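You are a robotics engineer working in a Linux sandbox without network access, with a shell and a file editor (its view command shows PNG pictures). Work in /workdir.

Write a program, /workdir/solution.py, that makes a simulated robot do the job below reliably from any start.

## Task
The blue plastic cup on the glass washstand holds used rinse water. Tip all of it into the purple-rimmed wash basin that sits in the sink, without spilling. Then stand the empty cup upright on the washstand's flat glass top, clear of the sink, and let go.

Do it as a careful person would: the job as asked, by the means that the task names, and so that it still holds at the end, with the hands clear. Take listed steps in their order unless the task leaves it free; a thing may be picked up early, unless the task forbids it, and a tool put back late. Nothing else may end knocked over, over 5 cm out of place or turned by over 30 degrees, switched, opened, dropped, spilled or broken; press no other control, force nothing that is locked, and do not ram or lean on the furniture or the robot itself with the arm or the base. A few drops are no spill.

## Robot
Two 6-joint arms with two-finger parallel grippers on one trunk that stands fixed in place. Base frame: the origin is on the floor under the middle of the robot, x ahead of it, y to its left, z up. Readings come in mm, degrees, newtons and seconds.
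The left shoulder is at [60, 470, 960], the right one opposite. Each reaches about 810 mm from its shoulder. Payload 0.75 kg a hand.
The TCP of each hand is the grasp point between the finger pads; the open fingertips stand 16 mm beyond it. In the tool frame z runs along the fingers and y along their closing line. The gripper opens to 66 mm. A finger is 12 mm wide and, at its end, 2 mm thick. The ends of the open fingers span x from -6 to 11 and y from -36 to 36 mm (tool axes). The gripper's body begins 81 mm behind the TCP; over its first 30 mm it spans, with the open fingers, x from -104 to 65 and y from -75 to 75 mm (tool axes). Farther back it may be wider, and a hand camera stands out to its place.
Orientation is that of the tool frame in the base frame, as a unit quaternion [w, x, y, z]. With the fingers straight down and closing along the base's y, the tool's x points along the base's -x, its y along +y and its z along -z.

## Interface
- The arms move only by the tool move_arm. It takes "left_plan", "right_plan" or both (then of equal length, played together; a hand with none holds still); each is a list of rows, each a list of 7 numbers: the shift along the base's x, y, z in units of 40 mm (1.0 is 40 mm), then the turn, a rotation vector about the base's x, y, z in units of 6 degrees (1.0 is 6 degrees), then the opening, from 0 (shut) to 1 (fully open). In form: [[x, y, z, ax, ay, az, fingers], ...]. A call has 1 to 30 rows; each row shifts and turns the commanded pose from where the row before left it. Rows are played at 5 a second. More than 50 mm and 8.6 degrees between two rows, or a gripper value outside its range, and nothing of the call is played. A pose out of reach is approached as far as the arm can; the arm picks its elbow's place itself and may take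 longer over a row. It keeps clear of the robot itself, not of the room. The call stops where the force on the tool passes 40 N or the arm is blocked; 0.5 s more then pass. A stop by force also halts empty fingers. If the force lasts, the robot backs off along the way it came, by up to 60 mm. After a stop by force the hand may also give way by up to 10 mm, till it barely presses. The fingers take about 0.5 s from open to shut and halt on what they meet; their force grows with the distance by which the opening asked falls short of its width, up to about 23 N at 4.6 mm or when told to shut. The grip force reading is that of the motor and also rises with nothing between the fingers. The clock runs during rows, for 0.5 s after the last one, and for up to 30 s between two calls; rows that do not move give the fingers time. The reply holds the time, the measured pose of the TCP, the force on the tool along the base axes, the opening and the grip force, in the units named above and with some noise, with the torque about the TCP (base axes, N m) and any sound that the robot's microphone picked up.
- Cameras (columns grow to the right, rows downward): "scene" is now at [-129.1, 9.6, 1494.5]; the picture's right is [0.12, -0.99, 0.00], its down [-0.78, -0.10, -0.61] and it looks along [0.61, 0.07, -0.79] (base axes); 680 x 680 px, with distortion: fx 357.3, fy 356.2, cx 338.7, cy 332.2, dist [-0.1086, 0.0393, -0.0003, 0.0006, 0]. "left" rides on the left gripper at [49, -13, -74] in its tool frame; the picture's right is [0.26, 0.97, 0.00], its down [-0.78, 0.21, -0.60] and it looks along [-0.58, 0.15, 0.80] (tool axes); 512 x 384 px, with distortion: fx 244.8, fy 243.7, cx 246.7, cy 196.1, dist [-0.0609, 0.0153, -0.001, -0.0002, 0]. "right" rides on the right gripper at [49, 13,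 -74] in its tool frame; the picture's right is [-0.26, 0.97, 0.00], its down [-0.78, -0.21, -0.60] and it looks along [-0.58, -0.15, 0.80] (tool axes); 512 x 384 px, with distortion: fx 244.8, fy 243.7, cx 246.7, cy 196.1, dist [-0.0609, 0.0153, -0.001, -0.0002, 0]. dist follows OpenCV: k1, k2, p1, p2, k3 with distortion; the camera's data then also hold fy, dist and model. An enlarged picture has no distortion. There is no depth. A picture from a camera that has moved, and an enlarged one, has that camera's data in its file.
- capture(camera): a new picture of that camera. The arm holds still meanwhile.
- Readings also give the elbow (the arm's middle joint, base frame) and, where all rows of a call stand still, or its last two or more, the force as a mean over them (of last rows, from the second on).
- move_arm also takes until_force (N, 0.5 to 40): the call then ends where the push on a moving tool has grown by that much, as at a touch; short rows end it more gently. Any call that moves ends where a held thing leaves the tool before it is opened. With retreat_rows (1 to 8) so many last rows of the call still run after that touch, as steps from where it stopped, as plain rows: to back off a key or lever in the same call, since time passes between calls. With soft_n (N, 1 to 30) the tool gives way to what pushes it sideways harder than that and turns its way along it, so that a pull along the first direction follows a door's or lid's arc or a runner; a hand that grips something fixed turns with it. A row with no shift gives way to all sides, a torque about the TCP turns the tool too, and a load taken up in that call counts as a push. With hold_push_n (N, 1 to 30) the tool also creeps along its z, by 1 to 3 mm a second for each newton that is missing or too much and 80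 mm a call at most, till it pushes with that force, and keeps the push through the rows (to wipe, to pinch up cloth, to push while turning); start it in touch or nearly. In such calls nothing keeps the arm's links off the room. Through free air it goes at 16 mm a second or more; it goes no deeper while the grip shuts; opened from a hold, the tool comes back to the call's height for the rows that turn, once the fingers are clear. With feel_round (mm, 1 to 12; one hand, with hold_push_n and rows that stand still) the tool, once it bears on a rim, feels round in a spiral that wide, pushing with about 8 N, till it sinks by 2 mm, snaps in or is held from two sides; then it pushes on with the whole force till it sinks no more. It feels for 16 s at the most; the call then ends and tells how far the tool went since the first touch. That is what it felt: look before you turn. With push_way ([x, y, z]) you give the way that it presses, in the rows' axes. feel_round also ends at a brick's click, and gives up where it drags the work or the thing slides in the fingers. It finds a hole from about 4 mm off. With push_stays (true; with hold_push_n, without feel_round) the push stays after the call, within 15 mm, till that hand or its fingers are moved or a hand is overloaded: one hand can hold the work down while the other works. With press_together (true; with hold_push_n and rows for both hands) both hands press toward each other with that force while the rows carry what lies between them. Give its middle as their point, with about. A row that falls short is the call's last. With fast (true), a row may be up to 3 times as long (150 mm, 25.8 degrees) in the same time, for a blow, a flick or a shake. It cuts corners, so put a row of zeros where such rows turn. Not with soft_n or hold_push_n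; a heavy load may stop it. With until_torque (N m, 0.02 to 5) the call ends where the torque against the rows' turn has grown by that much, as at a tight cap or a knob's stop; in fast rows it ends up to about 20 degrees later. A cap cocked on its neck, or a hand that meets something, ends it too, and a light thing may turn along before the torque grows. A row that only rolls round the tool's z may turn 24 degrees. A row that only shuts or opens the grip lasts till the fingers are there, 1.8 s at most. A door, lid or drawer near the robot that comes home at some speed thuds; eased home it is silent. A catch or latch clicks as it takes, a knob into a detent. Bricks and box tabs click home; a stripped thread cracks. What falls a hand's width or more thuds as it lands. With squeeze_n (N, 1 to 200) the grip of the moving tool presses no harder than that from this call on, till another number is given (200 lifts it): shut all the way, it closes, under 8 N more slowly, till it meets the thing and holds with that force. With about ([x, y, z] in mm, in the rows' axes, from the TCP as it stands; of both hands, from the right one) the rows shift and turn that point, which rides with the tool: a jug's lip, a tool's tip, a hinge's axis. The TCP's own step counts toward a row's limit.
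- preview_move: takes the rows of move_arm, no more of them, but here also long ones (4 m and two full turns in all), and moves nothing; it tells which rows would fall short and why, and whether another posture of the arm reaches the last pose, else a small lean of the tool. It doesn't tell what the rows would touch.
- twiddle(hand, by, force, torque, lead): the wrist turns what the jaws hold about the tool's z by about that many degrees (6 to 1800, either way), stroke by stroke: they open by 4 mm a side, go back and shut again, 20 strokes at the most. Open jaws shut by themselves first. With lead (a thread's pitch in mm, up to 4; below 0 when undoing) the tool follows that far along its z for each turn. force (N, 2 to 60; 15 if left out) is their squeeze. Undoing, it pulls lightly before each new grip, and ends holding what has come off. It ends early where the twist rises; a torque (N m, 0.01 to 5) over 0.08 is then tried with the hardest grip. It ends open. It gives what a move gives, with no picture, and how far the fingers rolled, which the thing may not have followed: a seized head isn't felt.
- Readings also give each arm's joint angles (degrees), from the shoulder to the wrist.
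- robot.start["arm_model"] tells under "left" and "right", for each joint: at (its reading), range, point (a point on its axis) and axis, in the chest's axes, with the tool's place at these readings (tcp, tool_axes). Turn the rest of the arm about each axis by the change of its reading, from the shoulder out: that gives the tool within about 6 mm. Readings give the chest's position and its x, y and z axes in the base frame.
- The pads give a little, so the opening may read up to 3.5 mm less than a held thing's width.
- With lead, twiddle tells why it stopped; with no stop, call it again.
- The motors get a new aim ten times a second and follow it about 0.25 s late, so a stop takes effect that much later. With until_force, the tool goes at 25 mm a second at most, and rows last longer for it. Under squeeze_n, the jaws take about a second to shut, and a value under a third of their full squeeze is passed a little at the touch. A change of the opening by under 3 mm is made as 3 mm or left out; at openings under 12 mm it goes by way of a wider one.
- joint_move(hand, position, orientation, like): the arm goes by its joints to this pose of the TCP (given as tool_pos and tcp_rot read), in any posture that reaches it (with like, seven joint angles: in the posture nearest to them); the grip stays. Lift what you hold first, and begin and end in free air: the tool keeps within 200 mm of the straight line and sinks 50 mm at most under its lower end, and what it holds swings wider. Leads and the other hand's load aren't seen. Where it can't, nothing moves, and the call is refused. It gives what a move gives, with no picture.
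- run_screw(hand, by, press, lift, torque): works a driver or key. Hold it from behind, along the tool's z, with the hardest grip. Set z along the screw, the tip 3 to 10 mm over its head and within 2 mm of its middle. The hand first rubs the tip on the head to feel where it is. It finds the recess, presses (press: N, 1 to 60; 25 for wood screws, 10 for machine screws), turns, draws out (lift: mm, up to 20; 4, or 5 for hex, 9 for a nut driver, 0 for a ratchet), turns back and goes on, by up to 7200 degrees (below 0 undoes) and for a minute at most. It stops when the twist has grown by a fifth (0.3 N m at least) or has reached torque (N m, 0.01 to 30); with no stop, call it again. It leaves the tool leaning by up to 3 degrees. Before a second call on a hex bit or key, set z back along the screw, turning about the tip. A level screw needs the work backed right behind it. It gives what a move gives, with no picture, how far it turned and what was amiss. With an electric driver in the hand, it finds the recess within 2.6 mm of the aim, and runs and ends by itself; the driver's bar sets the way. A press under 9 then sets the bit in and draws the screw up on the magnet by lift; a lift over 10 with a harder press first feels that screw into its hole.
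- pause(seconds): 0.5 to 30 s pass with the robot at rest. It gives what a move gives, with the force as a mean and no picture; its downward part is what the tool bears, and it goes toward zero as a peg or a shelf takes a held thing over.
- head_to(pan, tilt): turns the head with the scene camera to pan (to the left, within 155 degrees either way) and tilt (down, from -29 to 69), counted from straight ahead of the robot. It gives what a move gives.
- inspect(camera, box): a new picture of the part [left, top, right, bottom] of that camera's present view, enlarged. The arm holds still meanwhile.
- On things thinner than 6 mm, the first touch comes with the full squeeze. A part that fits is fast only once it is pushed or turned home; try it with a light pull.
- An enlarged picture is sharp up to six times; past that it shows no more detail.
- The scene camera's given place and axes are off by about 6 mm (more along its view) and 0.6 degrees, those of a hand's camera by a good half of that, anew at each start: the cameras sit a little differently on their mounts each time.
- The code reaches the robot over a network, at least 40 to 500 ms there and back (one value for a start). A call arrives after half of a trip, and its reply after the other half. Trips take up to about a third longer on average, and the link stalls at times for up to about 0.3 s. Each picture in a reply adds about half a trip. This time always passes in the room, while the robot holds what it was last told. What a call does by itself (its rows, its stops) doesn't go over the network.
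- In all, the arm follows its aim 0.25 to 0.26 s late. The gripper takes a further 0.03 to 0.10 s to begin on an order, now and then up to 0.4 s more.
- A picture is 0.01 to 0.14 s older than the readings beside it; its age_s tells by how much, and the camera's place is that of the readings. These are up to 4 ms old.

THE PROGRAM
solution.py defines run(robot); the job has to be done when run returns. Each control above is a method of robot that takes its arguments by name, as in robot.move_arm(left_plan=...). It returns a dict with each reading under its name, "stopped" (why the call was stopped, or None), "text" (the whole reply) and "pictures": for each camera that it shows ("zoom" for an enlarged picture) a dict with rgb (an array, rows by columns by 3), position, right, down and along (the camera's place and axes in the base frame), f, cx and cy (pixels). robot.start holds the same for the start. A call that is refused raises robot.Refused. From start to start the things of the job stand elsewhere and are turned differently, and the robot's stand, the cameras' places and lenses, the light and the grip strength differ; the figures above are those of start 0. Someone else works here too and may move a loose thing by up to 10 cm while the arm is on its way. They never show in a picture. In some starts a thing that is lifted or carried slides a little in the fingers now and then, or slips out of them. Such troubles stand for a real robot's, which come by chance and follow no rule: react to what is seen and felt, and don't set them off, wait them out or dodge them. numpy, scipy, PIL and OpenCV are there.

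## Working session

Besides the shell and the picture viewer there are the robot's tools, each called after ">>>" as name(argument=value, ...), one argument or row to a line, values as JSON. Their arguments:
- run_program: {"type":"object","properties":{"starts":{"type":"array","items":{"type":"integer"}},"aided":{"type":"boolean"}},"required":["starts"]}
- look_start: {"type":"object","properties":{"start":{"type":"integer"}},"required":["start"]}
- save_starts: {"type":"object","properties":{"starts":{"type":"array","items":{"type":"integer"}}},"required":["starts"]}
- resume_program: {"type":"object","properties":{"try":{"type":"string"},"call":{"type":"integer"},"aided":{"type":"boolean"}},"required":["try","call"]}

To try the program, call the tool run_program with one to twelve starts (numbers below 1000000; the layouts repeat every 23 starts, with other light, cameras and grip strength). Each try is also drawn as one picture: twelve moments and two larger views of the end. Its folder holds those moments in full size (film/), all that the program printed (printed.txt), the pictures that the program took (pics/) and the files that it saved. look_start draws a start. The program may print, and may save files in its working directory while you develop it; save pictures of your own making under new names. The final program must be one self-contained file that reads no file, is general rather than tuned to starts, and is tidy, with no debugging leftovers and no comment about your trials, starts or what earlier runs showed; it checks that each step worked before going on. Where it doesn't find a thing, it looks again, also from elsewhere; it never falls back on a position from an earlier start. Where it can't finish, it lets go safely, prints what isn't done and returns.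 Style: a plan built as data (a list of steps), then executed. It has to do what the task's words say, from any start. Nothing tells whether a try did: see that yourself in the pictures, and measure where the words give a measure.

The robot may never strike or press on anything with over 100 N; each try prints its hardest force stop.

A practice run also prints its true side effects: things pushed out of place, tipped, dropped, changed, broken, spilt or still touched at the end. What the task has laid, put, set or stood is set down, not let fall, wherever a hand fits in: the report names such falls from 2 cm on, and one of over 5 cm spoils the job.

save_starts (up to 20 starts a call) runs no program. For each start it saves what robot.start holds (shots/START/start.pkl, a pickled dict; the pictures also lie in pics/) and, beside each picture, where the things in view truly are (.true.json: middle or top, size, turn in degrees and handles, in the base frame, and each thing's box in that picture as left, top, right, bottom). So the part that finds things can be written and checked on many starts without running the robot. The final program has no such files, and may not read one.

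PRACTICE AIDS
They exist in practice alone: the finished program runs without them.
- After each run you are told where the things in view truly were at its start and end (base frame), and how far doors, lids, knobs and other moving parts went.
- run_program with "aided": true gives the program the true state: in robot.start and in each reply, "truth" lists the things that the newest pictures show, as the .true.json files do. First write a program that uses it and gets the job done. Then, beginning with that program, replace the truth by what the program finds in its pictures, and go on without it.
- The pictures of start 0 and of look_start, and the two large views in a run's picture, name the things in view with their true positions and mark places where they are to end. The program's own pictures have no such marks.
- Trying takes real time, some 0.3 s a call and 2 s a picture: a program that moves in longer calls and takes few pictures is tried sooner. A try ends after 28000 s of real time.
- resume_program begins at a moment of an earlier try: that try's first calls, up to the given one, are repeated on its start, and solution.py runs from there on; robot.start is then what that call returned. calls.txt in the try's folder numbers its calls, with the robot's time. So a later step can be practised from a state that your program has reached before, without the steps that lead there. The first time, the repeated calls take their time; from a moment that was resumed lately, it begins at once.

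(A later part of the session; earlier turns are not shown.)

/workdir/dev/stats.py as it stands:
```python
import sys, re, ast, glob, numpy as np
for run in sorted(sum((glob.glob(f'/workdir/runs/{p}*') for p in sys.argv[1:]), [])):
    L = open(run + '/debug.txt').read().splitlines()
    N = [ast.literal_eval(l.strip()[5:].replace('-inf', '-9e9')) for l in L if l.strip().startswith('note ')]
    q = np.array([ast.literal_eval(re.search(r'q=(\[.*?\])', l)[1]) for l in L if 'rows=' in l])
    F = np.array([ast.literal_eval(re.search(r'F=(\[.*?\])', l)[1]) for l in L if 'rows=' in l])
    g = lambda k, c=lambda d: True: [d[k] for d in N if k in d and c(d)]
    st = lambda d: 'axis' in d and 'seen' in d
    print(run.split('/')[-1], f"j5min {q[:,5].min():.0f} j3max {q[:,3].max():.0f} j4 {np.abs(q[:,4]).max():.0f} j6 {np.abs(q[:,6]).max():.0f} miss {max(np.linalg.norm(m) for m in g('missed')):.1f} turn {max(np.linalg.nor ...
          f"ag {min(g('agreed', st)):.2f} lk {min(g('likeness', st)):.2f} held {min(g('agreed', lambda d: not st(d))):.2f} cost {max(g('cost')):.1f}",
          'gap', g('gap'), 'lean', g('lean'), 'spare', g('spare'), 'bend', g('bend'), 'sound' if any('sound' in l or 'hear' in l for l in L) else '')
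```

```bash
cd /workdir && python3 dev/stats.py 033 2>&1 | tail -30; cat dev/final.sh; sh dev/final.sh; wc solution.py; grep -n "note" solution.py | head; awk 'length>110' solution.py | wc -l
```

```text
033_start500 j5min 16 j3max 156 j4 132 j6 135 miss 6.5 turn 0.9 F 21 ag 0.68 lk 0.80 held 0.90 cost 0.7 gap [2.52] lean [0.47] spare [31.22] bend [-22.0, -22.0] 
033_start501 j5min 17 j3max 159 j4 134 j6 137 miss 4.6 turn 1.0 F 19 ag 0.79 lk 0.82 held 0.94 cost 0.6 gap [-0.28] lean [0.32] spare [30.22] bend [-22.0, -22.0] 
033_start502 j5min 18 j3max 160 j4 133 j6 140 miss 5.2 turn 0.8 F 16 ag 0.76 lk 0.85 held 0.95 cost 0.9 gap [1.01] lean [0.42] spare [31.18] bend [-22.0, -22.0] 
033_start503 j5min 17 j3max 161 j4 137 j6 136 miss 3.6 turn 1.2 F 18 ag 0.79 lk 0.81 held 0.92 cost 0.9 gap [0.68] lean [0.28] spare [32.26] bend [-22.0, -22.0] 
033_start504 j5min 19 j3max 158 j4 137 j6 132 miss 5.1 turn 0.9 F 20 ag 0.80 lk 0.82 held 0.93 cost 0.9 gap [0.53] lean [0.86] spare [30.78] bend [-22.0, -22.0] 
033_start505 j5min 16 j3max 150 j4 131 j6 138 miss 5.2 turn 0.8 F 19 ag 0.91 lk 0.81 held 0.91 cost 0.8 gap [0.54] lean [0.44] spare [41.3] bend [22.0, 22.0] 
033_start506 j5min 16 j3max 160 j4 140 j6 132 miss 4.2 turn 1.0 F 18 ag 0.84 lk 0.80 held 0.91 cost 0.7 gap [0.02] lean [1.62] spare [37.22] bend [-22.0, -22.0] 
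033_start507 j5min 18 j3max 163 j4 134 j6 137 miss 4.6 turn 1.0 F 20 ag 0.79 lk 0.83 held 0.90 cost 1.0 gap [0.53] lean [0.39] spare [30.22] bend [-22.0, -22.0] 
033_start508 j5min 13 j3max 153 j4 132 j6 135 miss 6.9 turn 1.1 F 19 ag 0.77 lk 0.82 held 0.92 cost 3.4 gap [1.11] lean [0.23] spare [36.77] bend [-22.0, -22.0] 
033_start509 j5min 18 j3max 158 j4 138 j6 144 miss 3.6 turn 0.7 F 20 ag 0.76 lk 0.80 held 0.91 cost 0.5 gap [1.06] lean [0.53] spare [37.92] bend [-22.0, -22.0] 
033_start510 j5min 16 j3max 162 j4 132 j6 133 miss 3.2 turn 1.1 F 17 ag 0.84 lk 0.84 held 0.91 cost 1.6 gap [0.35] lean [0.51] spare [31.92] bend [-22.0, -22.0] 
033_start511 j5min 15 j3max 153 j4 124 j6 137 miss 5.8 turn 1.1 F 19 ag 0.75 lk 0.84 held 0.93 cost 1.0 gap [0.28] lean [0.18] spare [31.23] bend [-22.0, -22.0] 
cd /workdir; cat src/a_head.py src/b_vision.py src/c_arm.py src/d_routes.py src/e_job.py | grep -vE '^\s+note\(' > solution.py; python3 -m py_compile solution.py
 1146  6528 54788 solution.py
0
```

```bash
cd /workdir && sed -n 1,420p solution.py
```

```text
"""Empty the blue cup into the wash basin and stand it on the washstand's glass top.

The head camera finds the washstand, the basin and the cup. Steered by its own camera, one hand
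comes round the cup low down, where it is narrower than the jaws, and grips it above its centre of
mass. The hand's pictures also tell how far the arm's joints stand off their readings and, later,
how the cup sits in the fingers.
The wrist rolls to pour, and the cup is set down by touch on a roomy spot of the glass.
After a step that did not work, the plan is built anew from what is known then.
Lengths are in mm, angles in degrees.
"""
from collections import namedtuple
from functools import partial

import cv2
import numpy as np
from scipy.linalg import block_diag
from scipy.ndimage import map_coordinates
from scipy.optimize import least_squares
from scipy.spatial import cKDTree
from scipy.spatial.transform import Rotation

UP = np.array([0.0, 0.0, 1.0])

# The cup, a tapered tumbler.
CUP_HEIGHT, CUP_FOOT_RADIUS, CUP_RIM_RADIUS = 100.0, 28.5, 36.7

# The washstand, in its own frame: origin in the middle of the sink, y toward the back wall.
GLASS_HEIGHT = 880.0
GLASS_HALF = np.array([(55, -240), (120, -228), (172, -210), (228, -177), (274, -138), (291, -113),
                       (300, -86), (312, 23), (336, 83), (348, 135), (348, 178), (343, 211),
                       (326, 252), (310, 266)], float)
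GLASS_OUTLINE = np.vstack([GLASS_HALF, GLASS_HALF[::-1] * (-1, 1)]) + (8, -3)
SINK_RADIUS, SINK_HEIGHT = 212.0, 888.0
BACK_WALL, SIDE_WALL = 260.0, 365.0
CURTAIN_FRONT, CURTAIN_HEM = 190.0, 1120.0
TAP_POSTS = ((102.0, 205.0, 105.0, 1025.0), (66.0, 128.0, 42.0, 970.0))  # x, y, radius, top
CLUTTER_HEIGHT = 935.0

# The basin: its purple band, and the whole rim with the handles.
BAND_RADIUS, BAND_HEIGHT = 139.0, 895.0
BASIN_RADIUS, BASIN_HEIGHT = 162.0, 904.0

# The hand, in the tool frame: the outlines of the open fingers, and boxes that enclose the rest.
FULL_OPENING = 66.0
FINGERS = np.array([[(-20.4, 38.3 * side, -40.0), (-1.2, 33.2 * side, 16.0),
                     (8.8, 33.7 * side, 17.1), (19.9, 55.2 * side, -36.0)] for side in (1, -1)])
HAND_BOXES = (((-28, 28), (-75, 75), (-125, -81)), ((35, 63), (-26, 26), (-95, -70)),
              ((-104, -50), (-28, 28), (-135, -81)), ((-45, 45), (-45, 45), (-230, -140)))

# The arms. Their six joints are counted from the shoulder out.
SHOULDERS = {"left": (60.0, 470.0, 960.0), "right": (60.0, -470.0, 960.0)}
UPPER_ARM, FOREARM, WRIST, ELBOW_BEND, FOREARM_RADIUS = 305.9, 300.0, 199.7, 11.25, 50.0
JOINT_LOW, JOINT_HIGH = np.array([-170, -101, 25, -168, 9, -168]), np.array([170, 67, 174, 168, 123, 168])
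JOINT_DOUBT = np.array([3.0, 2.0, 2.0, 5.0, 2.5, 3.5])  # how far a joint may stand from its reading
JOINT_PLAY = np.array([0.15, 0.37, 0.42, 0.18, 0.22, 0.18])  # how far friction holds it back
SHOULDER_PLAY, SHOULDER_SAG = 1.75e-3, 3.15e-3  # more at the second joint, for each mm of reach
FREE_SPEED, CARRY_SPEED, POUR_SPEED, CLOSE_SPEED = 125.0, 70.0, 50.0, 30.0

# Looking again: where the hands wait, and the head's turns (aside, down) from where it began.
WAITING_AHEAD, WAITING_ASIDE = 220.0, 430.0
HEAD_TURNS = ((20, 0), (-20, 0), (0, -20), (65, 0), (-65, 0), (0, 0))

# The way the job is done. A bend is how far the hand points aside from the arm's upright plane;
# it keeps the wrist from standing straight, where the arm cannot follow.
ENTRY_HEIGHT, GRIP_HEIGHT, GRIP_AHEAD = 31.0, 50.0, 3.0  # of the TCP on the cup, and of the cup's axis
GRIP_PITCH, GRIP_BENDS = 38.0, (-22, 22, -35, 35, -50, 50)
LOOK_BACK, LOOK_HEIGHT, LOOK_PITCHES = 55.0, 150.0, (65.0, GRIP_PITCH)
APPROACH = (70.0, 44.0, 27.0, 13.0)
CARRY_HEIGHTS = (70.0, 120.0, 170.0)
POUR_BEND, POUR_GAP, POUR_LEAD, POUR_ROLLS = 25.0, 28.0, 40.0, (0, 30, 55, 80, 110, 140, 170)
FULL_TILT, EMPTY_TILT = 136.0, 115.0  # of the cup: aimed at, and the least that drains it
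MOST_SLIDE, MOST_SWING = 13.0, 13.0  # in the fingers; beyond these the cup is taken anew to pour
AMPLE_CLEARANCE, LEAST_CLEARANCE = 22.0, 2.0
ATTEMPTS, LAST_ATTEMPTS, REGRIPS, SEARCHES = 10, 3, 4, 2

Cup = namedtuple("Cup", "foot axis")
Pose = namedtuple("Pose", "position axes")
Step = namedtuple("Step", "text action")


class Setback(Exception):
    """A step found that it did not work."""


# ---------------------------------------------------------------------------------- geometry

def unit(vectors):
    return vectors / np.maximum(np.linalg.norm(vectors, axis=-1, keepdims=True), 1e-9)


def turn(vector):
    """The rotation matrix of a rotation vector in degrees."""
    return Rotation.from_rotvec(vector, degrees=True).as_matrix()


def angle_between(a, b):
    return np.degrees(np.arccos(np.clip((unit(a) * unit(b)).sum(-1), -1, 1)))


def heading(angle):
    """Level unit vectors at these angles from the x axis."""
    angle = np.radians(angle)
    return np.stack([np.cos(angle), np.sin(angle), np.zeros_like(angle)], -1)


def at_height(flat, height):
    return np.concatenate([flat[..., :2], np.full(flat.shape[:-1] + (1,), height)], -1)


def grid(*axes):
    return np.stack(np.meshgrid(*axes, indexing="ij"), -1)


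def between(a, b, shares):
    return a + np.multiply.outer(shares, b - a)


# ------------------------------------------------------------------------------------ vision

def white_of(rgb):
    """The colour of the bright, greyish parts of a picture, such as the tiles."""
    few = rgb[::4, ::4].reshape(-1, 3).astype(np.float32)
    grey = few[(few.min(1) > 0.5 * few.max(1)) & (few.sum(1) >= np.median(few.sum(1)))]
    return np.median(grey, 0) + 1 if len(grey) > 50 else np.full(3, 90, np.float32)


class View:
    """A picture freed of its camera's tint, seen from the given place or that in the base frame."""

    def __init__(self, picture, tint, place=None):
        self.picture = picture
        self.position, self.axes = place or (
            np.asarray(picture["position"], float),
            np.column_stack([picture[axis] for axis in ("right", "down", "along")]))
        rgb = cv2.GaussianBlur(picture["rgb"] * (tint.mean() / tint), (0, 0), 0.8)
        self.rgb = rgb * (90 / white_of(rgb).mean())
        red, green, blue = cv2.split(cv2.GaussianBlur(self.rgb, (0, 0), 0.8))
        self.amber = (red - blue) / (red + blue + 12)
        self.blue = np.clip((blue - np.maximum(red, 0.8 * green + 0.2 * red)) / (blue + 12) / 0.35, 0, 1)
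        self.purple = np.clip((np.minimum(blue, 1.25 * red) - green) / (blue + green + 12), -0.02, 0.1)

    def pixels(self, points, place=None):
        position, axes = place or (self.position, self.axes)
        seen = (points - position) @ axes
        depth = np.maximum(seen[..., 2], 1.0)
        x, y = np.clip(seen[..., 0] / depth, -3, 3), np.clip(seen[..., 1] / depth, -3, 3)
        k1, k2, p1, p2, k3 = self.picture.get("dist", np.zeros(5))
        r2 = x * x + y * y
        stretch = 1 + r2 * (k1 + r2 * (k2 + r2 * k3))
        x, y = (x * stretch + 2 * p1 * x * y + p2 * (r2 + 2 * x * x),
                y * stretch + 2 * p2 * x * y + p1 * (r2 + 2 * y * y))
        f = self.picture["f"]
        return np.stack([self.picture["cx"] + f * x,
                         self.picture["cy"] + self.picture.get("fy", f) * y], -1)

    def shows(self, pixels):
        return ((pixels > 2) & (pixels < np.array(self.rgb.shape[1::-1]) - 3)).all(-1)


def sample(field, pixels):
    if field.ndim == 3:
        return np.stack([sample(layer, pixels) for layer in np.moveaxis(field, 2, 0)], -1)
    return map_coordinates(field, [pixels[..., 1], pixels[..., 0]], order=1, mode="nearest")


def outward(pixels, ahead, inside):
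    """Normals of an outline in the picture, pointing away from the pixels given as inside."""
    normals = unit(ahead - pixels)[..., ::-1] * (1, -1)
    return normals * np.sign(((pixels - inside) * normals).sum(-1, keepdims=True))


def falling(field):
    """Edge strength along lines of pixels: how fast the field falls on the way out."""
    return lambda lines: -np.gradient(sample(field, lines), axis=1)


def changing(rgb):
    """Edge strength along lines of pixels: how fast the colour changes."""
    return lambda lines: np.linalg.norm(np.gradient(sample(rgb, lines), axis=1), axis=-1)


def fit_outline(outline, guess, spread, passes, visible):
    """Move a model's outline onto the edges of a picture.

    outline(values) gives its pixels and their normals. Each pass is (edge strength, reach in
    pixels). Returns the values, and the shares of the outline that are in view and on an edge.
    """
    values = np.array(guess, float)
    spread = np.asarray(spread, float)
    for strength, reach in passes:
        pixels, normals = outline(values)
        steps = np.arange(-reach - 0.5, reach + 0.6, 0.5)
        found = strength(pixels[:, None] + steps[:, None] * normals[:, None])
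        peak = found[:, 1:-1].argmax(1) + 1
        before, best, after = (found[np.arange(len(peak)), peak + k] for k in (-1, 0, 1))
        bend = np.minimum(before - 2 * best + after, -1e-9)
        offsets = steps[peak] + np.clip(0.25 * (before - after) / bend, -0.25, 0.25)
        seen = visible(pixels)
        if seen.sum() < 8:
            return values, 0.0, 0.0
        trust = seen * np.clip(best / max(np.median(best[seen]), 1e-9), 0, 1)
        slopes = np.column_stack([((outline(values + nudge)[0] - pixels) * normals).sum(1) / 0.01
                                  for nudge in 0.01 * np.diag(spread)])
        change = np.zeros(len(values))
        for tolerance in np.geomspace(reach, max(0.4, reach / 6), 8):
            weights = trust / (tolerance ** 2 + (offsets - slopes @ change) ** 2)
            change = np.linalg.solve(slopes.T @ (weights[:, None] * slopes) + np.eye(len(values)),
                                     slopes.T @ (weights * offsets) - (values - guess) / spread)
        values += change * spread
    return values, seen.mean(), (np.abs(offsets - slopes @ change) < 1.0)[seen].mean()


class Washstand:
    """The washstand's place in the base frame."""

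    def __init__(self, x, y, yaw):
        self.origin, self.axes = np.array([x, y, 0.0]), turn(UP * yaw)

    def to_base(self, flat):
        return self.origin + at_height(flat, GLASS_HEIGHT) @ self.axes.T

    def to_own(self, points):
        return (points - self.origin) @ self.axes


def inside_glass(flat):
    """How far points in the washstand's frame lie inside the glass top's edge."""
    starts, sides = GLASS_OUTLINE, np.roll(GLASS_OUTLINE, -1, 0) - GLASS_OUTLINE
    away = flat[..., None, :2] - starts
    along = np.clip((away * sides).sum(-1) / (sides * sides).sum(-1), 0, 1)
    distances = np.linalg.norm(away - along[..., None] * sides, axis=-1)
    leftward = sides[:, 0] * away[..., 1] - sides[:, 1] * away[..., 0]
    nearest = distances.argmin(-1)[..., None]
    return np.copysign(distances.min(-1), np.take_along_axis(leftward, nearest, -1)[..., 0])


def flat_room(flat):
    """How far points in the washstand's frame lie from both the glass's edge and the sink."""
    return np.minimum(inside_glass(flat), np.linalg.norm(flat[..., :2], axis=-1) - SINK_RADIUS)


def find_washstand(view):
    """Match the shape of the glass top to what is amber at its height.

    The top's size in the picture tells how far the camera sits from its given place, along its
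    view. Returns the washstand, if there is one, and that shift.
    """
    cell, half = 12.0, 35
    floor = grid(np.arange(-500, 1500, cell), np.arange(-1300, 1300, cell))
    pixels = view.pixels(at_height(floor, GLASS_HEIGHT))
    amber = (np.clip(sample(view.amber, pixels) / 0.3, 0, 1) * view.shows(pixels)).astype(np.float32)
    side = cell * np.arange(-half, half + 1)
    room = flat_room(grid(side, side))
    shape = ((room > 0) * 1.0 - ((room < -10) & (room > -60))).astype(np.float32)
    matches = []
    for yaw in range(-180, 180, 5):
        turned = cv2.warpAffine(shape, cv2.getRotationMatrix2D((half, half), yaw, 1), shape.shape)
        scores = cv2.matchTemplate(amber, turned, cv2.TM_CCORR) / (room > 0).sum()
        i, j = np.unravel_index(scores.argmax(), scores.shape)
        matches.append((scores.max(), *floor[i + half, j + half], yaw))
    score, *guess = max(matches)
    corners = zip(GLASS_OUTLINE, np.roll(GLASS_OUTLINE, -1, 0))
    edge = np.vstack([between(a, b, np.arange(0, 1, 15 / np.linalg.norm(b - a))) for a, b in corners])

    def outline(values):
        pixels = view.pixels(Washstand(*values[:3]).to_base(edge) - values[3] * view.axes[:, 2])
        return pixels, outward(pixels, np.roll(pixels, -1, 0), pixels.mean(0))

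    passes = [(falling(np.clip(view.amber, 0, 0.4)), reach) for reach in (10, 6, 4)]
    values, _, agreed = fit_outline(outline, [*guess, 0], (20, 20, 4, 12), passes, view.shows)
    return Washstand(*values[:3]) if score > 0.4 and agreed > 0.3 else None, values[3] * view.axes[:, 2]


def find_basin(view, stand):
    """The middle of the basin: where its purple band fits, in the sink."""
    side = np.arange(-60, 61, 3.0)
    middles = at_height(stand.to_base(grid(side, side).reshape(-1, 2)), BAND_HEIGHT)
    spokes = heading(np.arange(0, 360, 8.0))
    inner, band, outer = (sample(view.purple, view.pixels(middles[:, None] + spokes * radius))
                          for radius in BAND_RADIUS + np.array([-24, 0, 24]))
    scores = (band - (inner + outer) / 2).mean(1)
    return middles[scores.argmax()] if scores.max() > 0.02 else None


def cup_outline(view, foot, axis):
    """Pixels and normals of the cup's silhouette: both sides, the foot and the rim.

    foot may hold many places at once.
    """
    foot, axis = np.asarray(foot)[..., None, :], unit(axis)
    eye = view.position - foot
    rise = (eye * axis).sum(-1, keepdims=True)
    level = eye - rise * axis
    near = unit(level)
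    across = np.cross(axis, near)
    taper = (CUP_RIM_RADIUS - CUP_FOOT_RADIUS) / CUP_HEIGHT
    graze = np.arccos(np.clip((CUP_FOOT_RADIUS + taper * rise)
                              / np.linalg.norm(level, axis=-1, keepdims=True), -0.99, 0.99))
    wall = np.linspace(5, CUP_HEIGHT - 3, 24)[:, None]
    arc = np.linspace(-0.92, 0.92, 16)[:, None]
    front, back = graze * arc, np.pi + (np.pi - graze) * arc
    angles = np.concatenate([graze + 0 * wall, -graze + 0 * wall, np.where(rise > 0, front, back),
                             np.where(rise > CUP_HEIGHT, back, front)], -2)
    heights = np.vstack([wall, wall, 0 * arc + 0.8, 0 * arc + CUP_HEIGHT - 0.3])
    on_wall = (np.arange(len(heights)) < 2 * len(wall))[:, None]

    def project(angle, height):
        spoke = np.cos(angle) * near + np.sin(angle) * across
        return view.pixels(foot + height * axis + (CUP_FOOT_RADIUS + taper * height) * spoke)

    pixels = project(angles, heights)
    ahead = project(angles + 0.01 * ~on_wall, heights + 0.5 * on_wall)
    return pixels, outward(pixels, ahead, view.pixels(foot + axis * CUP_HEIGHT / 2))


def cup_likeness(view, feet, axis, visible):
    """For each place, how much bluer the picture is just inside the cup's outline than outside."""
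    pixels, normals = cup_outline(view, feet, axis)
    step = 0.06 * np.linalg.norm(pixels - pixels.mean(-2, keepdims=True), axis=-1).mean(-1)
    step = (step[..., None, None] + 1.5) * normals
    seen = visible(pixels)
    contrast = sample(view.blue, pixels - step) - sample(view.blue, pixels + step)
    return (contrast * seen).sum(-1) / np.maximum(seen.sum(-1), 0.5 * seen.shape[-1])


def find_cup(view, stand):
    """The foot of the cup where it stands upright on the glass."""
    spots = grid(np.arange(-350, 370, 7.0), np.arange(-250, 260, 7.0)).reshape(-1, 2)
    feet = stand.to_base(spots[flat_room(spots) > -10])
    scores = cup_likeness(view, feet, UP, view.shows)
    passes = [(falling(view.blue), 5), (falling(view.blue), 3), (changing(view.rgb), 2)]
    values, _, agreed = fit_outline(lambda v: cup_outline(view, at_height(v, GLASS_HEIGHT), UP),
                                    feet[scores.argmax(), :2], (10, 10), passes, view.shows)
    return at_height(values, GLASS_HEIGHT) if scores.max() > 0.4 and agreed > 0.4 else None


def find_clutter(view, stand, cup):
    """Points on the glass that something other than the cup covers, such as the rag."""
    spots = grid(np.arange(-350, 370, 5.0), np.arange(-250, 260, 5.0))
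    points = stand.to_base(spots)
    pixels = view.pixels(points)
    hidden = np.zeros(view.amber.shape, np.uint8)
    rim, normals = cup_outline(view, *cup)
    cv2.fillConvexPoly(hidden, cv2.convexHull(np.round(rim + 2 * normals).astype(np.int32)), 1)
    covered = (flat_room(spots) > 6) & view.shows(pixels) & (sample(hidden, pixels) == 0)
    covered &= (sample(view.amber, pixels) < 0.2) & (sample(view.rgb, pixels).max(-1) > 35)
    covered = cv2.morphologyEx(covered.astype(np.uint8), cv2.MORPH_OPEN, np.ones((3, 3), np.uint8))
    _, labels, sizes, _ = cv2.connectedComponentsWithStats(covered)
    return points[(labels > 0) & (sizes[labels, cv2.CC_STAT_AREA] >= 60)]


def find_mount(pictures, tint, nominal):
    """Where the hand's camera truly sits, from its pictures of the open fingers.

    The brightest of several pictures leaves the fingers dark against a light ground.
    """
    view = View(dict(pictures[0], rgb=np.max([p["rgb"] for p in pictures], 0)), tint, nominal)
    dark = -np.log(view.rgb.max(2) + 10)
    edges = [(0, 1, np.linspace(0, 0.96, 24)), (1, 2, np.linspace(0.25, 0.75, 6)),
             (2, 3, np.linspace(0.04, 1, 24))]
    points, ahead = (np.vstack([between(finger[a], finger[b], shares + more)
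                                for finger in FINGERS for a, b, shares in edges]) for more in (0, 0.01))
    inside = np.repeat(FINGERS.mean(1), len(points) // 2, 0)

    def place(values):
        return nominal[0] + values[:3], turn(values[3:]) @ nominal[1]

    def outline(values):
        pixels, *others = (view.pixels(p, place(values)) for p in (points, ahead, inside))
        return pixels, outward(pixels, *others)

    side = np.arange(-12, 12.1, 1.2)
    shifts = grid(side, side, side).reshape(-1, 3)
    pixels, step = view.pixels(points - shifts[:, None]), 4 * outline(np.zeros(6))[1]
    scores = np.clip(sample(dark, pixels - step) - sample(dark, pixels + step), -0.6, 0.6).mean(1)
    passes = [(falling(dark), 6), (falling(-view.rgb.max(2)), 3), (falling(-view.rgb.max(2)), 2)]
    values, _, agreed = fit_outline(outline, np.r_[shifts[scores.argmax()], 0, 0, 0],
                                    (3, 3, 3, 0.1, 0.1, 0.1), passes, view.shows)
    return place(values) if agreed > 0.75 else None


def trace_cup(view, guess, spread, passes, visible):
    """Fit the cup's outline from a guess; also gives the shares of it in view and on an edge."""
    passes = passes + [(changing(view.rgb), reach) for reach in (4, 3, 2)]
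    values, seen, agreed = fit_outline(lambda v: cup_outline(view, v[:3], v[3:]), np.r_[guess], spread,
                                       passes, visible)
    return Cup(values[:3], unit(values[3:])), seen, agreed


def sight_standing(view, guess, doubt):
    """The cup in the tool frame, within about doubt mm of a guess, seen past the open fingers."""
    hidden = np.zeros(view.amber.shape, np.uint8)
    for finger in FINGERS:
        longer = np.vstack([finger, finger[[0, 3]] + 0.25 * (finger[[0, 3]] - finger[[1, 2]])])
        hull = cv2.convexHull(np.round(view.pixels(longer)).astype(np.int32))
        cv2.fillConvexPoly(hidden, hull, 1)
        cv2.polylines(hidden, [hull], True, 1, 9)

    def visible(pixels):
        return view.shows(pixels) & (sample(hidden, pixels) == 0)

    foot, axis = guess
    for reach in (doubt, doubt / 5):
        side = np.linspace(-reach, reach, 13)
        feet = foot + grid(side, side, side[::2]).reshape(-1, 3) @ view.axes.T
        foot = feet[cup_likeness(view, feet, axis, visible).argmax()]
    found, seen, agreed = trace_cup(view, Cup(foot, axis), (8, 8, 8, 0.05, 0.05, 0.05),
                                    [(falling(view.blue), reach) for reach in (14, 8, 5)], visible)
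    return found if seen > 0.3 and agreed > 0.55 and cup_likeness(view, *found, visible) > 0.35 else None


def sight_between(view, last):
    """The cup in the tool frame, where it may have slid or swung between the fingers.

    Their inner faces mirror its blue, so the outline is judged by any change of colour across it.
    """
    shades = np.log(view.rgb + 10)

    def crispness(feet, axis, step):
        pixels, normals = cup_outline(view, feet, axis)
```

```bash
cd /workdir && sed -n 420,800p solution.py
```

```text
        pixels, normals = cup_outline(view, feet, axis)
        change = sample(shades, pixels - step * normals) - sample(shades, pixels + step * normals)
        edge = np.minimum(np.linalg.norm(change, axis=-1) / (0.2 + 0.05 * step), 1)
        blue = np.minimum(2 * sample(view.blue, pixels - (step + 3) * normals), 1)
        seen = view.shows(pixels)
        return (edge * blue * seen).sum(-1) / np.maximum(seen.sum(-1), 0.3 * seen.shape[-1])

    guesses = []
    for pitch in range(14, 80, 4):
        axes = tool_axes(0, pitch, 0)
        for depths in np.arange(-21, 15, 3.0).reshape(3, -1):
            feet = grid(depths, [0.0], np.arange(-76, -9, 2.0)).reshape(-1, 3) @ axes
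            scores = crispness(feet, UP @ axes, 4)
            guesses.append((scores.max(), Cup(feet[scores.argmax()], UP @ axes)))
    guesses.sort(key=lambda guess: -guess[0])
    fits = [trace_cup(view, guess, (4, 0.6, 4, 0.04, 0.02, 0.04), [(changing(shades), 5)], view.shows)[0]
            for guess in [last, *(cup for _, cup in guesses[:6])]]
    scores = [crispness(*fit, 2) - min(np.linalg.norm(fit.foot - last.foot) / 200, 0.04) for fit in fits]
    best = fits[np.argmax(scores)]
    return best if max(scores) > 0.62 else None


# --------------------------------------------------------------------------------------- arm

LEVEL_TOOL = turn((0, 90, 0))


def euler(order, *angles):
    return Rotation.from_euler(order, np.stack(np.broadcast_arrays(*angles), -1), degrees=True).as_matrix()


def tool_axes(yaw, pitch, roll):
    """The tool's axes; pitch is counted down from level, and roll is about the fingers."""
    return euler("ZYX", yaw, pitch, roll) @ LEVEL_TOOL


def level_angles(up):
    """The pitch and roll at which a direction given in the tool frame points straight up."""
    return np.degrees([np.arcsin(-up[2]), np.arctan2(up[1], -up[0])])


def twist_between(a, b):
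    return Rotation.from_matrix(b @ a.T).as_rotvec(degrees=True)


def line(a, b, shares):
    """Poses on the straight way from one pose to another."""
    return Pose(between(a.position, b.position, shares),
                turn(np.multiply.outer(shares, twist_between(a.axes, b.axes))) @ a.axes)


def raised(pose, height):
    return Pose(pose.position + height * UP, pose.axes)


def yaw_of(pose):
    return np.degrees(np.arctan2(pose.axes[1, 2], pose.axes[0, 2]))


def drawn_back(pose, distance):
    """The pose moved back and up, along the slope by which the hand comes to the cup."""
    return Pose(pose.position - distance * tool_axes(yaw_of(pose), GRIP_PITCH, 0)[:, 2], pose.axes)


def carried_to(pose, cup):
    return Cup(pose.position + pose.axes @ cup.foot, pose.axes @ cup.axis)


def hand_points(held):
    """Points in the tool frame on the fingers, round the rest of the hand and round a held cup."""
    points = [grid(*(np.linspace(*span, 3) for span in box)).reshape(-1, 3) for box in HAND_BOXES]
    points += [*FINGERS, *((FINGERS + np.roll(FINGERS, 1, 1)) / 2)]
    if held:
        across = unit(np.cross(held.axis, (0, 1, 0)))
        ring = heading(np.arange(0, 360, 30.0))[:, :2] @ np.array([across, np.cross(held.axis, across)])
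        points += [held.foot + CUP_FOOT_RADIUS * ring,
                   held.foot + CUP_HEIGHT * held.axis + CUP_RIM_RADIUS * ring]
    return np.vstack(points)


def resting(pose, held, height):
    """The pose raised or sunk until the lowest point of hand and cup is at this height."""
    return Pose(at_height(pose.position, height - (hand_points(held) @ pose.axes[2]).min()), pose.axes)


class Calibration:
    """What an arm's joints stand off their readings, learnt from the cup standing on the glass.

    The belief holds the six offsets and the x and y of the cup. At first all that is known is that
    the fingertips are within some millimetres of their reading while they point down.
    """

    def __init__(self, arm):
        self.arm, self.belief = arm, np.zeros(8)
        slopes = arm.links(arm.joints(arm.home) + np.eye(6))[2].position - arm.home.position
        self.spread = np.linalg.inv(np.diag(JOINT_DOUBT ** -2) + slopes @ slopes.T / 6.0 ** 2)

    @property
    def offsets(self):
        return self.belief[:6]

    def expect(self, foot, doubt):
        """The cup stands within about doubt mm of this place."""
        self.belief[6:] = foot[:2]
        self.spread = block_diag(self.spread[:6, :6], doubt ** 2 * np.eye(2))

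    def learn(self, seen):
        """Take in a sighting of the cup in the tool frame, unless it is far from what was expected."""
        joints = self.arm.joints(self.arm.read_pose)
        drift = np.diag(np.r_[np.full(6, 0.12), 1.0, 1.0] ** 2)
        weights = np.linalg.inv(np.linalg.cholesky(self.spread + drift))

        def misfit(values):
            foot, axis = carried_to(self.arm.links(joints + values[:6])[2], seen)
            return np.r_[weights @ (values - self.belief),
                         (foot - at_height(values[6:], GLASS_HEIGHT)) / 2.0, np.degrees(axis[:2]) / 0.9]

        fit = least_squares(misfit, self.belief)
        if fit.cost < 16:
            self.belief, self.spread = fit.x, np.linalg.inv(fit.jac.T @ fit.jac)
        return fit.cost < 16


class Arm:
    """One arm with its hand and the hand's camera."""

    def __init__(self, robot, side):
        self.robot, self.side, self.reply = robot, side, robot.start
        self.shoulder = np.array(SHOULDERS[side])
        self.jaws = FULL_OPENING
        self.take_stock()
        self.home = self.read_pose
        self.calibration = Calibration(self)
        self.tint = white_of(robot.start["pictures"][side]["rgb"])
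        view = View(robot.start["pictures"][side], self.tint)
        position, axes = self.home
        self.told_mount = (view.position - position) @ axes, axes.T @ view.axes
        self.mount = None
        self.finger_pictures = [view.picture]

    def take_stock(self):
        """Take the measured pose as the commanded one."""
        self.ordered = self.read_pose
        self.bias = Pose(np.zeros(3), np.eye(3))

    def read(self, name):
        return np.asarray(self.reply[f"{self.side}_{name}"], float)

    @property
    def read_pose(self):
        rotation = Rotation.from_quat(np.roll(self.read("tcp_rot"), -1))
        return Pose(self.read("tool_pos"), rotation.as_matrix())

    @property
    def pose(self):
        """Where the tool truly is, as far as is known."""
        return self.links(self.joints(self.read_pose) + self.calibration.offsets)[2]

    def to_tool(self, cup):
        position, axes = self.pose
        return Cup((cup.foot - position) @ axes, cup.axis @ axes)

    def to_base(self, cup):
        return carried_to(self.pose, cup)

    def joints(self, poses):
        """The joint angles for poses. One that is too far off gets a stretched arm."""
        x, y, rise = np.moveaxis(poses.position - WRIST * poses.axes[..., 2] - self.shoulder, -1, 0)
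        swing, slope = np.degrees(np.arctan2(y, x)), np.arctan2(rise, np.hypot(x, y))
        span = np.sqrt(x * x + y * y + rise * rise)
        upper, fore = (np.degrees(slope + way * np.arccos(np.clip((a * a + span * span - b * b)
                                                                  / (2 * a * span), -1, 1)))
                       for a, b, way in ((UPPER_ARM, FOREARM, 1), (FOREARM, UPPER_ARM, -1)))
        rest = euler("ZY", swing, -fore).swapaxes(-1, -2) @ poses.axes @ LEVEL_TOOL.T
        return np.concatenate([np.stack([swing, 90 - upper - ELBOW_BEND, upper - fore + ELBOW_BEND], -1),
                               Rotation.from_matrix(rest).as_euler("XYX", degrees=True)], -1)

    def links(self, joints):
        """The elbow, the wrist and the tool's pose for joint angles."""
        swing, lift, fold, *wrist_angles = np.moveaxis(joints, -1, 0)
        elbow = self.shoulder + UPPER_ARM * euler("ZY", swing, lift + ELBOW_BEND - 90)[..., 0]
        forearm = euler("ZY", swing, lift + fold - 90)
        wrist = elbow + FOREARM * forearm[..., 0]
        axes = forearm @ euler("XYX", *wrist_angles) @ LEVEL_TOOL
        return elbow, wrist, Pose(wrist + WRIST * axes[..., 2], axes)

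    def pose_for(self, target, carried, bend, pitch, roll):
        """The pose that brings a point given in the tool frame to the target."""
        aside = (tool_axes(bend, pitch, roll) @ (carried + (0, 0, WRIST)))[1]
        x, y, _ = target - self.shoulder
        swing = np.degrees(np.arctan2(y, x) - np.arcsin(np.clip(aside / np.hypot(x, y), -1, 1)))
        axes = tool_axes(swing + bend, pitch, roll)
        return Pose(target - axes @ carried, axes)

    def play(self, poses, openings):
        rows, ordered = [], self.ordered
        for pose, opening in zip(poses, openings):
            rows.append(np.r_[(pose.position - ordered.position) / 40,
                              twist_between(ordered.axes, pose.axes) / 6, opening / FULL_OPENING].tolist())
            ordered = pose
        self.reply = self.robot.move_arm(**{f"{self.side}_plan": rows})
        self.ordered, self.jaws = ordered, openings[-1]
        if self.reply["stopped"] or "out of reach" in self.reply["text"]:
            self.take_stock()
            raise Setback(f"the arm did not get there ({self.reply['stopped'] or 'out of reach'})")

    def led(self, joints, ways):
        """The poses to command for joints that move these ways, to make up for friction and sag."""
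        reach = np.linalg.norm((self.links(joints)[1] - self.shoulder)[..., :2], axis=-1)
        lead = JOINT_PLAY * ways
        lead[..., 1] += reach * (SHOULDER_PLAY * ways[..., 1] - SHOULDER_SAG)
        return self.links(joints + lead)[2]

    def glide(self, goal, seconds):
        """Ease to a pose. What the arm misses it by goes into the bias of the next move."""
        time = np.linspace(0, 1, int(np.ceil(5 * seconds)) + 1)
        shares = time * time * (3 - 2 * time)
        joints = self.joints(line(self.pose, goal, shares)) - self.calibration.offsets
        ways = np.clip(np.diff(joints, axis=0) / np.diff(shares)[:, None] / 0.15, -1, 1)
        aims = self.led(joints[1:], ways)
        aims = list(map(Pose, aims.position + self.bias.position, aims.axes @ self.bias.axes))
        self.play(aims + aims[-1:], [self.jaws] * (len(aims) + 1))
        led = self.led(self.joints(self.read_pose), ways[-1])
        self.bias = Pose(self.ordered.position - led.position, led.axes.T @ self.ordered.axes)
        if np.linalg.norm(self.pose.position - goal.position) > 20:
            raise Setback("the arm did not get there")

    def go(self, goal, speed):
        """Go straight to a pose at about this many mm a second; turning counts as going too."""
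        start = self.pose
        steps = np.diff(self.joints(line(start, goal, np.linspace(0, 1, 21))), axis=0)
        seconds = max(np.linalg.norm(goal.position - start.position),
                      5.5 * np.linalg.norm(twist_between(start.axes, goal.axes)),
                      1.2 * np.abs(steps).max() * len(steps)) / speed
        parts = int(seconds // 5) + 1
        for part in range(1, parts + 1):
            self.glide(line(start, goal, part / parts), 0.5 + seconds / parts)

    def settle(self, goal, speed, within):
        """Go to a pose, and correct until the readings are within so many mm of it."""
        for _ in range(3):
            self.go(goal, speed)
            if np.linalg.norm(goal.position - self.pose.position) < within:
                break

    def touch_down(self, depth):
        """Sink in short steps until the hand no longer follows, and ease off; False if nothing is met."""
        bias, step, unspent = self.bias, 2.5, 0.0
        for _ in range(int(depth / step)):
            before = self.pose
            self.go(raised(before, -step), CLOSE_SPEED)
            unspent = max(0.0, unspent + step - 0.5 - (before.position[2] - self.pose.position[2]))
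            if unspent > 3:
                self.bias = bias
                self.go(self.pose, CLOSE_SPEED)
                return True
        return False

    def swing(self, aside):
        """Shift the fingers along their closing line by the first joint, which has the least play."""
        position, axes = self.pose
        angle = np.degrees(aside / (np.cross(UP, position - self.shoulder) @ axes[:, 1]))
        about = turn(angle * UP)
        self.go(Pose(self.shoulder + about @ (position - self.shoulder), about @ axes), CLOSE_SPEED)

    def set_jaws(self, openings):
        """Open or shut the fingers through these openings in mm."""
        self.play([self.ordered] * len(openings), openings)

    def look(self):
        """A view from the hand, in the tool frame. Pictures of the open fingers place the camera."""
        picture = self.robot.capture(camera=self.side)["pictures"][self.side]
        if self.jaws == FULL_OPENING and (self.mount is None or len(self.finger_pictures) < 3):
            self.finger_pictures.append(picture)
            self.mount = find_mount(self.finger_pictures, self.tint, self.told_mount) or self.mount
        return View(picture, self.tint, self.mount or self.told_mount)


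# ------------------------------------------------------------------------------------ routes

class Room:
    """The washstand with what stands on and around it."""

    def __init__(self, stand, basin, clutter):
        self.stand, self.basin = stand, basin
        self.clutter = cKDTree(np.vstack([stand.to_own(clutter)[:, :2], TAP_POSTS[0][:2]]))

    def clearance(self, points):
        """How far points keep off everything. Heights are well known, so they count double."""
        own = self.stand.to_own(points)
        flat, (x, y, z) = own[..., :2], np.moveaxis(own, -1, 0)
        posts = [*TAP_POSTS, (0, 0, SINK_RADIUS, SINK_HEIGHT),
                 (*self.stand.to_own(self.basin)[:2], BASIN_RADIUS, BASIN_HEIGHT)]
        solids = [(np.hypot(x - px, y - py) - radius, top) for px, py, radius, top in posts]
        solids += [(self.clutter.query(flat)[0], CLUTTER_HEIGHT), (-np.inf, GLASS_HEIGHT)]
        return np.min([*(np.maximum(beside, 2 * (z - top)) for beside, top in solids),
                       BACK_WALL - y, SIDE_WALL - x, np.maximum(CURTAIN_FRONT - y, CURTAIN_HEM - z)], 0)

    def spots(self, near, shunned):
        """Places on the glass with room for the cup's foot; the roomy ones near a place come first."""
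        spots = grid(np.arange(-350, 370, 8.0), np.arange(-250, 260, 8.0)).reshape(-1, 2)
        spare = np.minimum(flat_room(spots), self.clutter.query(spots)[0] + 5) - CUP_FOOT_RADIUS
        feet, spare = self.stand.to_base(spots[spare > 6]), spare[spare > 6]
        merits = np.minimum(spare, 30) - 0.05 * np.linalg.norm(feet - near, axis=1)
        for place in shunned:
            merits -= np.maximum(40 - np.linalg.norm(feet - place, axis=1), 0)
        return [(feet[i], merits[i]) for i in np.argsort(-merits)]


def route_clearance(arm, room, idle, route, held=None):
    """The least clearance of hand, forearm and held cup along a route; -inf if it can't be followed."""
    legs = [line(a, b, np.linspace(0, 1, 9)) for a, b in zip(route, route[1:])]
    poses = Pose(*map(np.concatenate, zip(*legs)))
    joints = arm.joints(poses)
    read = joints - arm.calibration.offsets
    if (read < JOINT_LOW).any() or (read > JOINT_HIGH).any() or np.abs(np.diff(read, axis=0)).max() > 70:
        return -np.inf
    hand = poses.position[:, None] + hand_points(held) @ poses.axes.swapaxes(1, 2)
    forearm = between(*arm.links(joints)[:2], np.linspace(0, 1, 5))

    def clearance(points):
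        apart = points - idle.pose.position
        off_idle = np.maximum(np.hypot(apart[..., 0], apart[..., 1]) - 110, -30 - apart[..., 2])
        return np.minimum(room.clearance(points), off_idle).min()

    return min(clearance(hand), clearance(forearm) - FOREARM_RADIUS)


def standing_pose(arm, foot, held, bend):
    """The pose that has the held cup upright at a place, as low as the hand allows."""
    return resting(arm.pose_for(foot, held.foot, bend, *level_angles(held.axis)), held, foot[2])


def gripped_cup(height=GRIP_HEIGHT):
    """Where the cup sits in the tool frame with the fingers round it at this height."""
    axes = tool_axes(0, GRIP_PITCH, 0)
    return Cup((GRIP_AHEAD, 0, -height) @ axes, UP @ axes)


def way_in(arm, foot, bend):
    """The route to round the standing cup. From its first two poses the hand sees the whole cup."""
    entry = standing_pose(arm, foot, gripped_cup(ENTRY_HEIGHT), bend)
    above = at_height(entry.position - LOOK_BACK * heading(yaw_of(entry)), GLASS_HEIGHT + LOOK_HEIGHT)
    return [*(Pose(above, tool_axes(yaw_of(entry), pitch, 0)) for pitch in LOOK_PITCHES),
            drawn_back(entry, APPROACH[0]), entry]


def pour_pose(arm, basin, held, way, roll, extra):
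    """The pose that has the cup rolled over so far, just high enough, aimed at the basin's middle."""
    pitch, level = level_angles(held.axis)
    pitch += (max(180 - FULL_TILT - pitch, -10) - pitch) * roll / POUR_ROLLS[-1]
    aim = held.foot + (CUP_HEIGHT + POUR_LEAD) * held.axis
    pose = arm.pose_for(basin, aim, way * POUR_BEND, pitch, level + way * roll)
    return resting(pose, held, BASIN_HEIGHT + POUR_GAP + extra)


def crossing(a, b, height):
    """The level way from above one pose to above another, the held cup so high over the glass."""
    level = max(a.position[2], b.position[2], GLASS_HEIGHT + GRIP_HEIGHT + height)
    return [Pose(at_height(pose.position, level), pose.axes) for pose in (a, b)]


# --------------------------------------------------------------------------------------- job

class Job:
    """What is known and done so far, with one method for each step."""

    def __init__(self, robot):
        self.robot = robot
        self.arm, self.idle = (Arm(robot, side) for side in SHOULDERS)
        self.stand = self.room = None
        self.tint = white_of(robot.start["pictures"]["scene"]["rgb"])
        self.shift = np.zeros(3)  # from the head camera's given place to where it is found to be
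        self.foot = None  # where the cup stands, last stood or is to stand
        self.held = None  # how the cup sits in the hand
        self.bad_spots = []  # where the cup did not come to stand on the glass
        self.bend = self.way = self.extra = self.roll = self.regrips = self.vain_searches = 0
        self.around = False  # the open hand is down at the cup
        self.emptied = self.slipped = self.misplaced = self.seen_standing = self.giving_up = False

    def plan(self):
```

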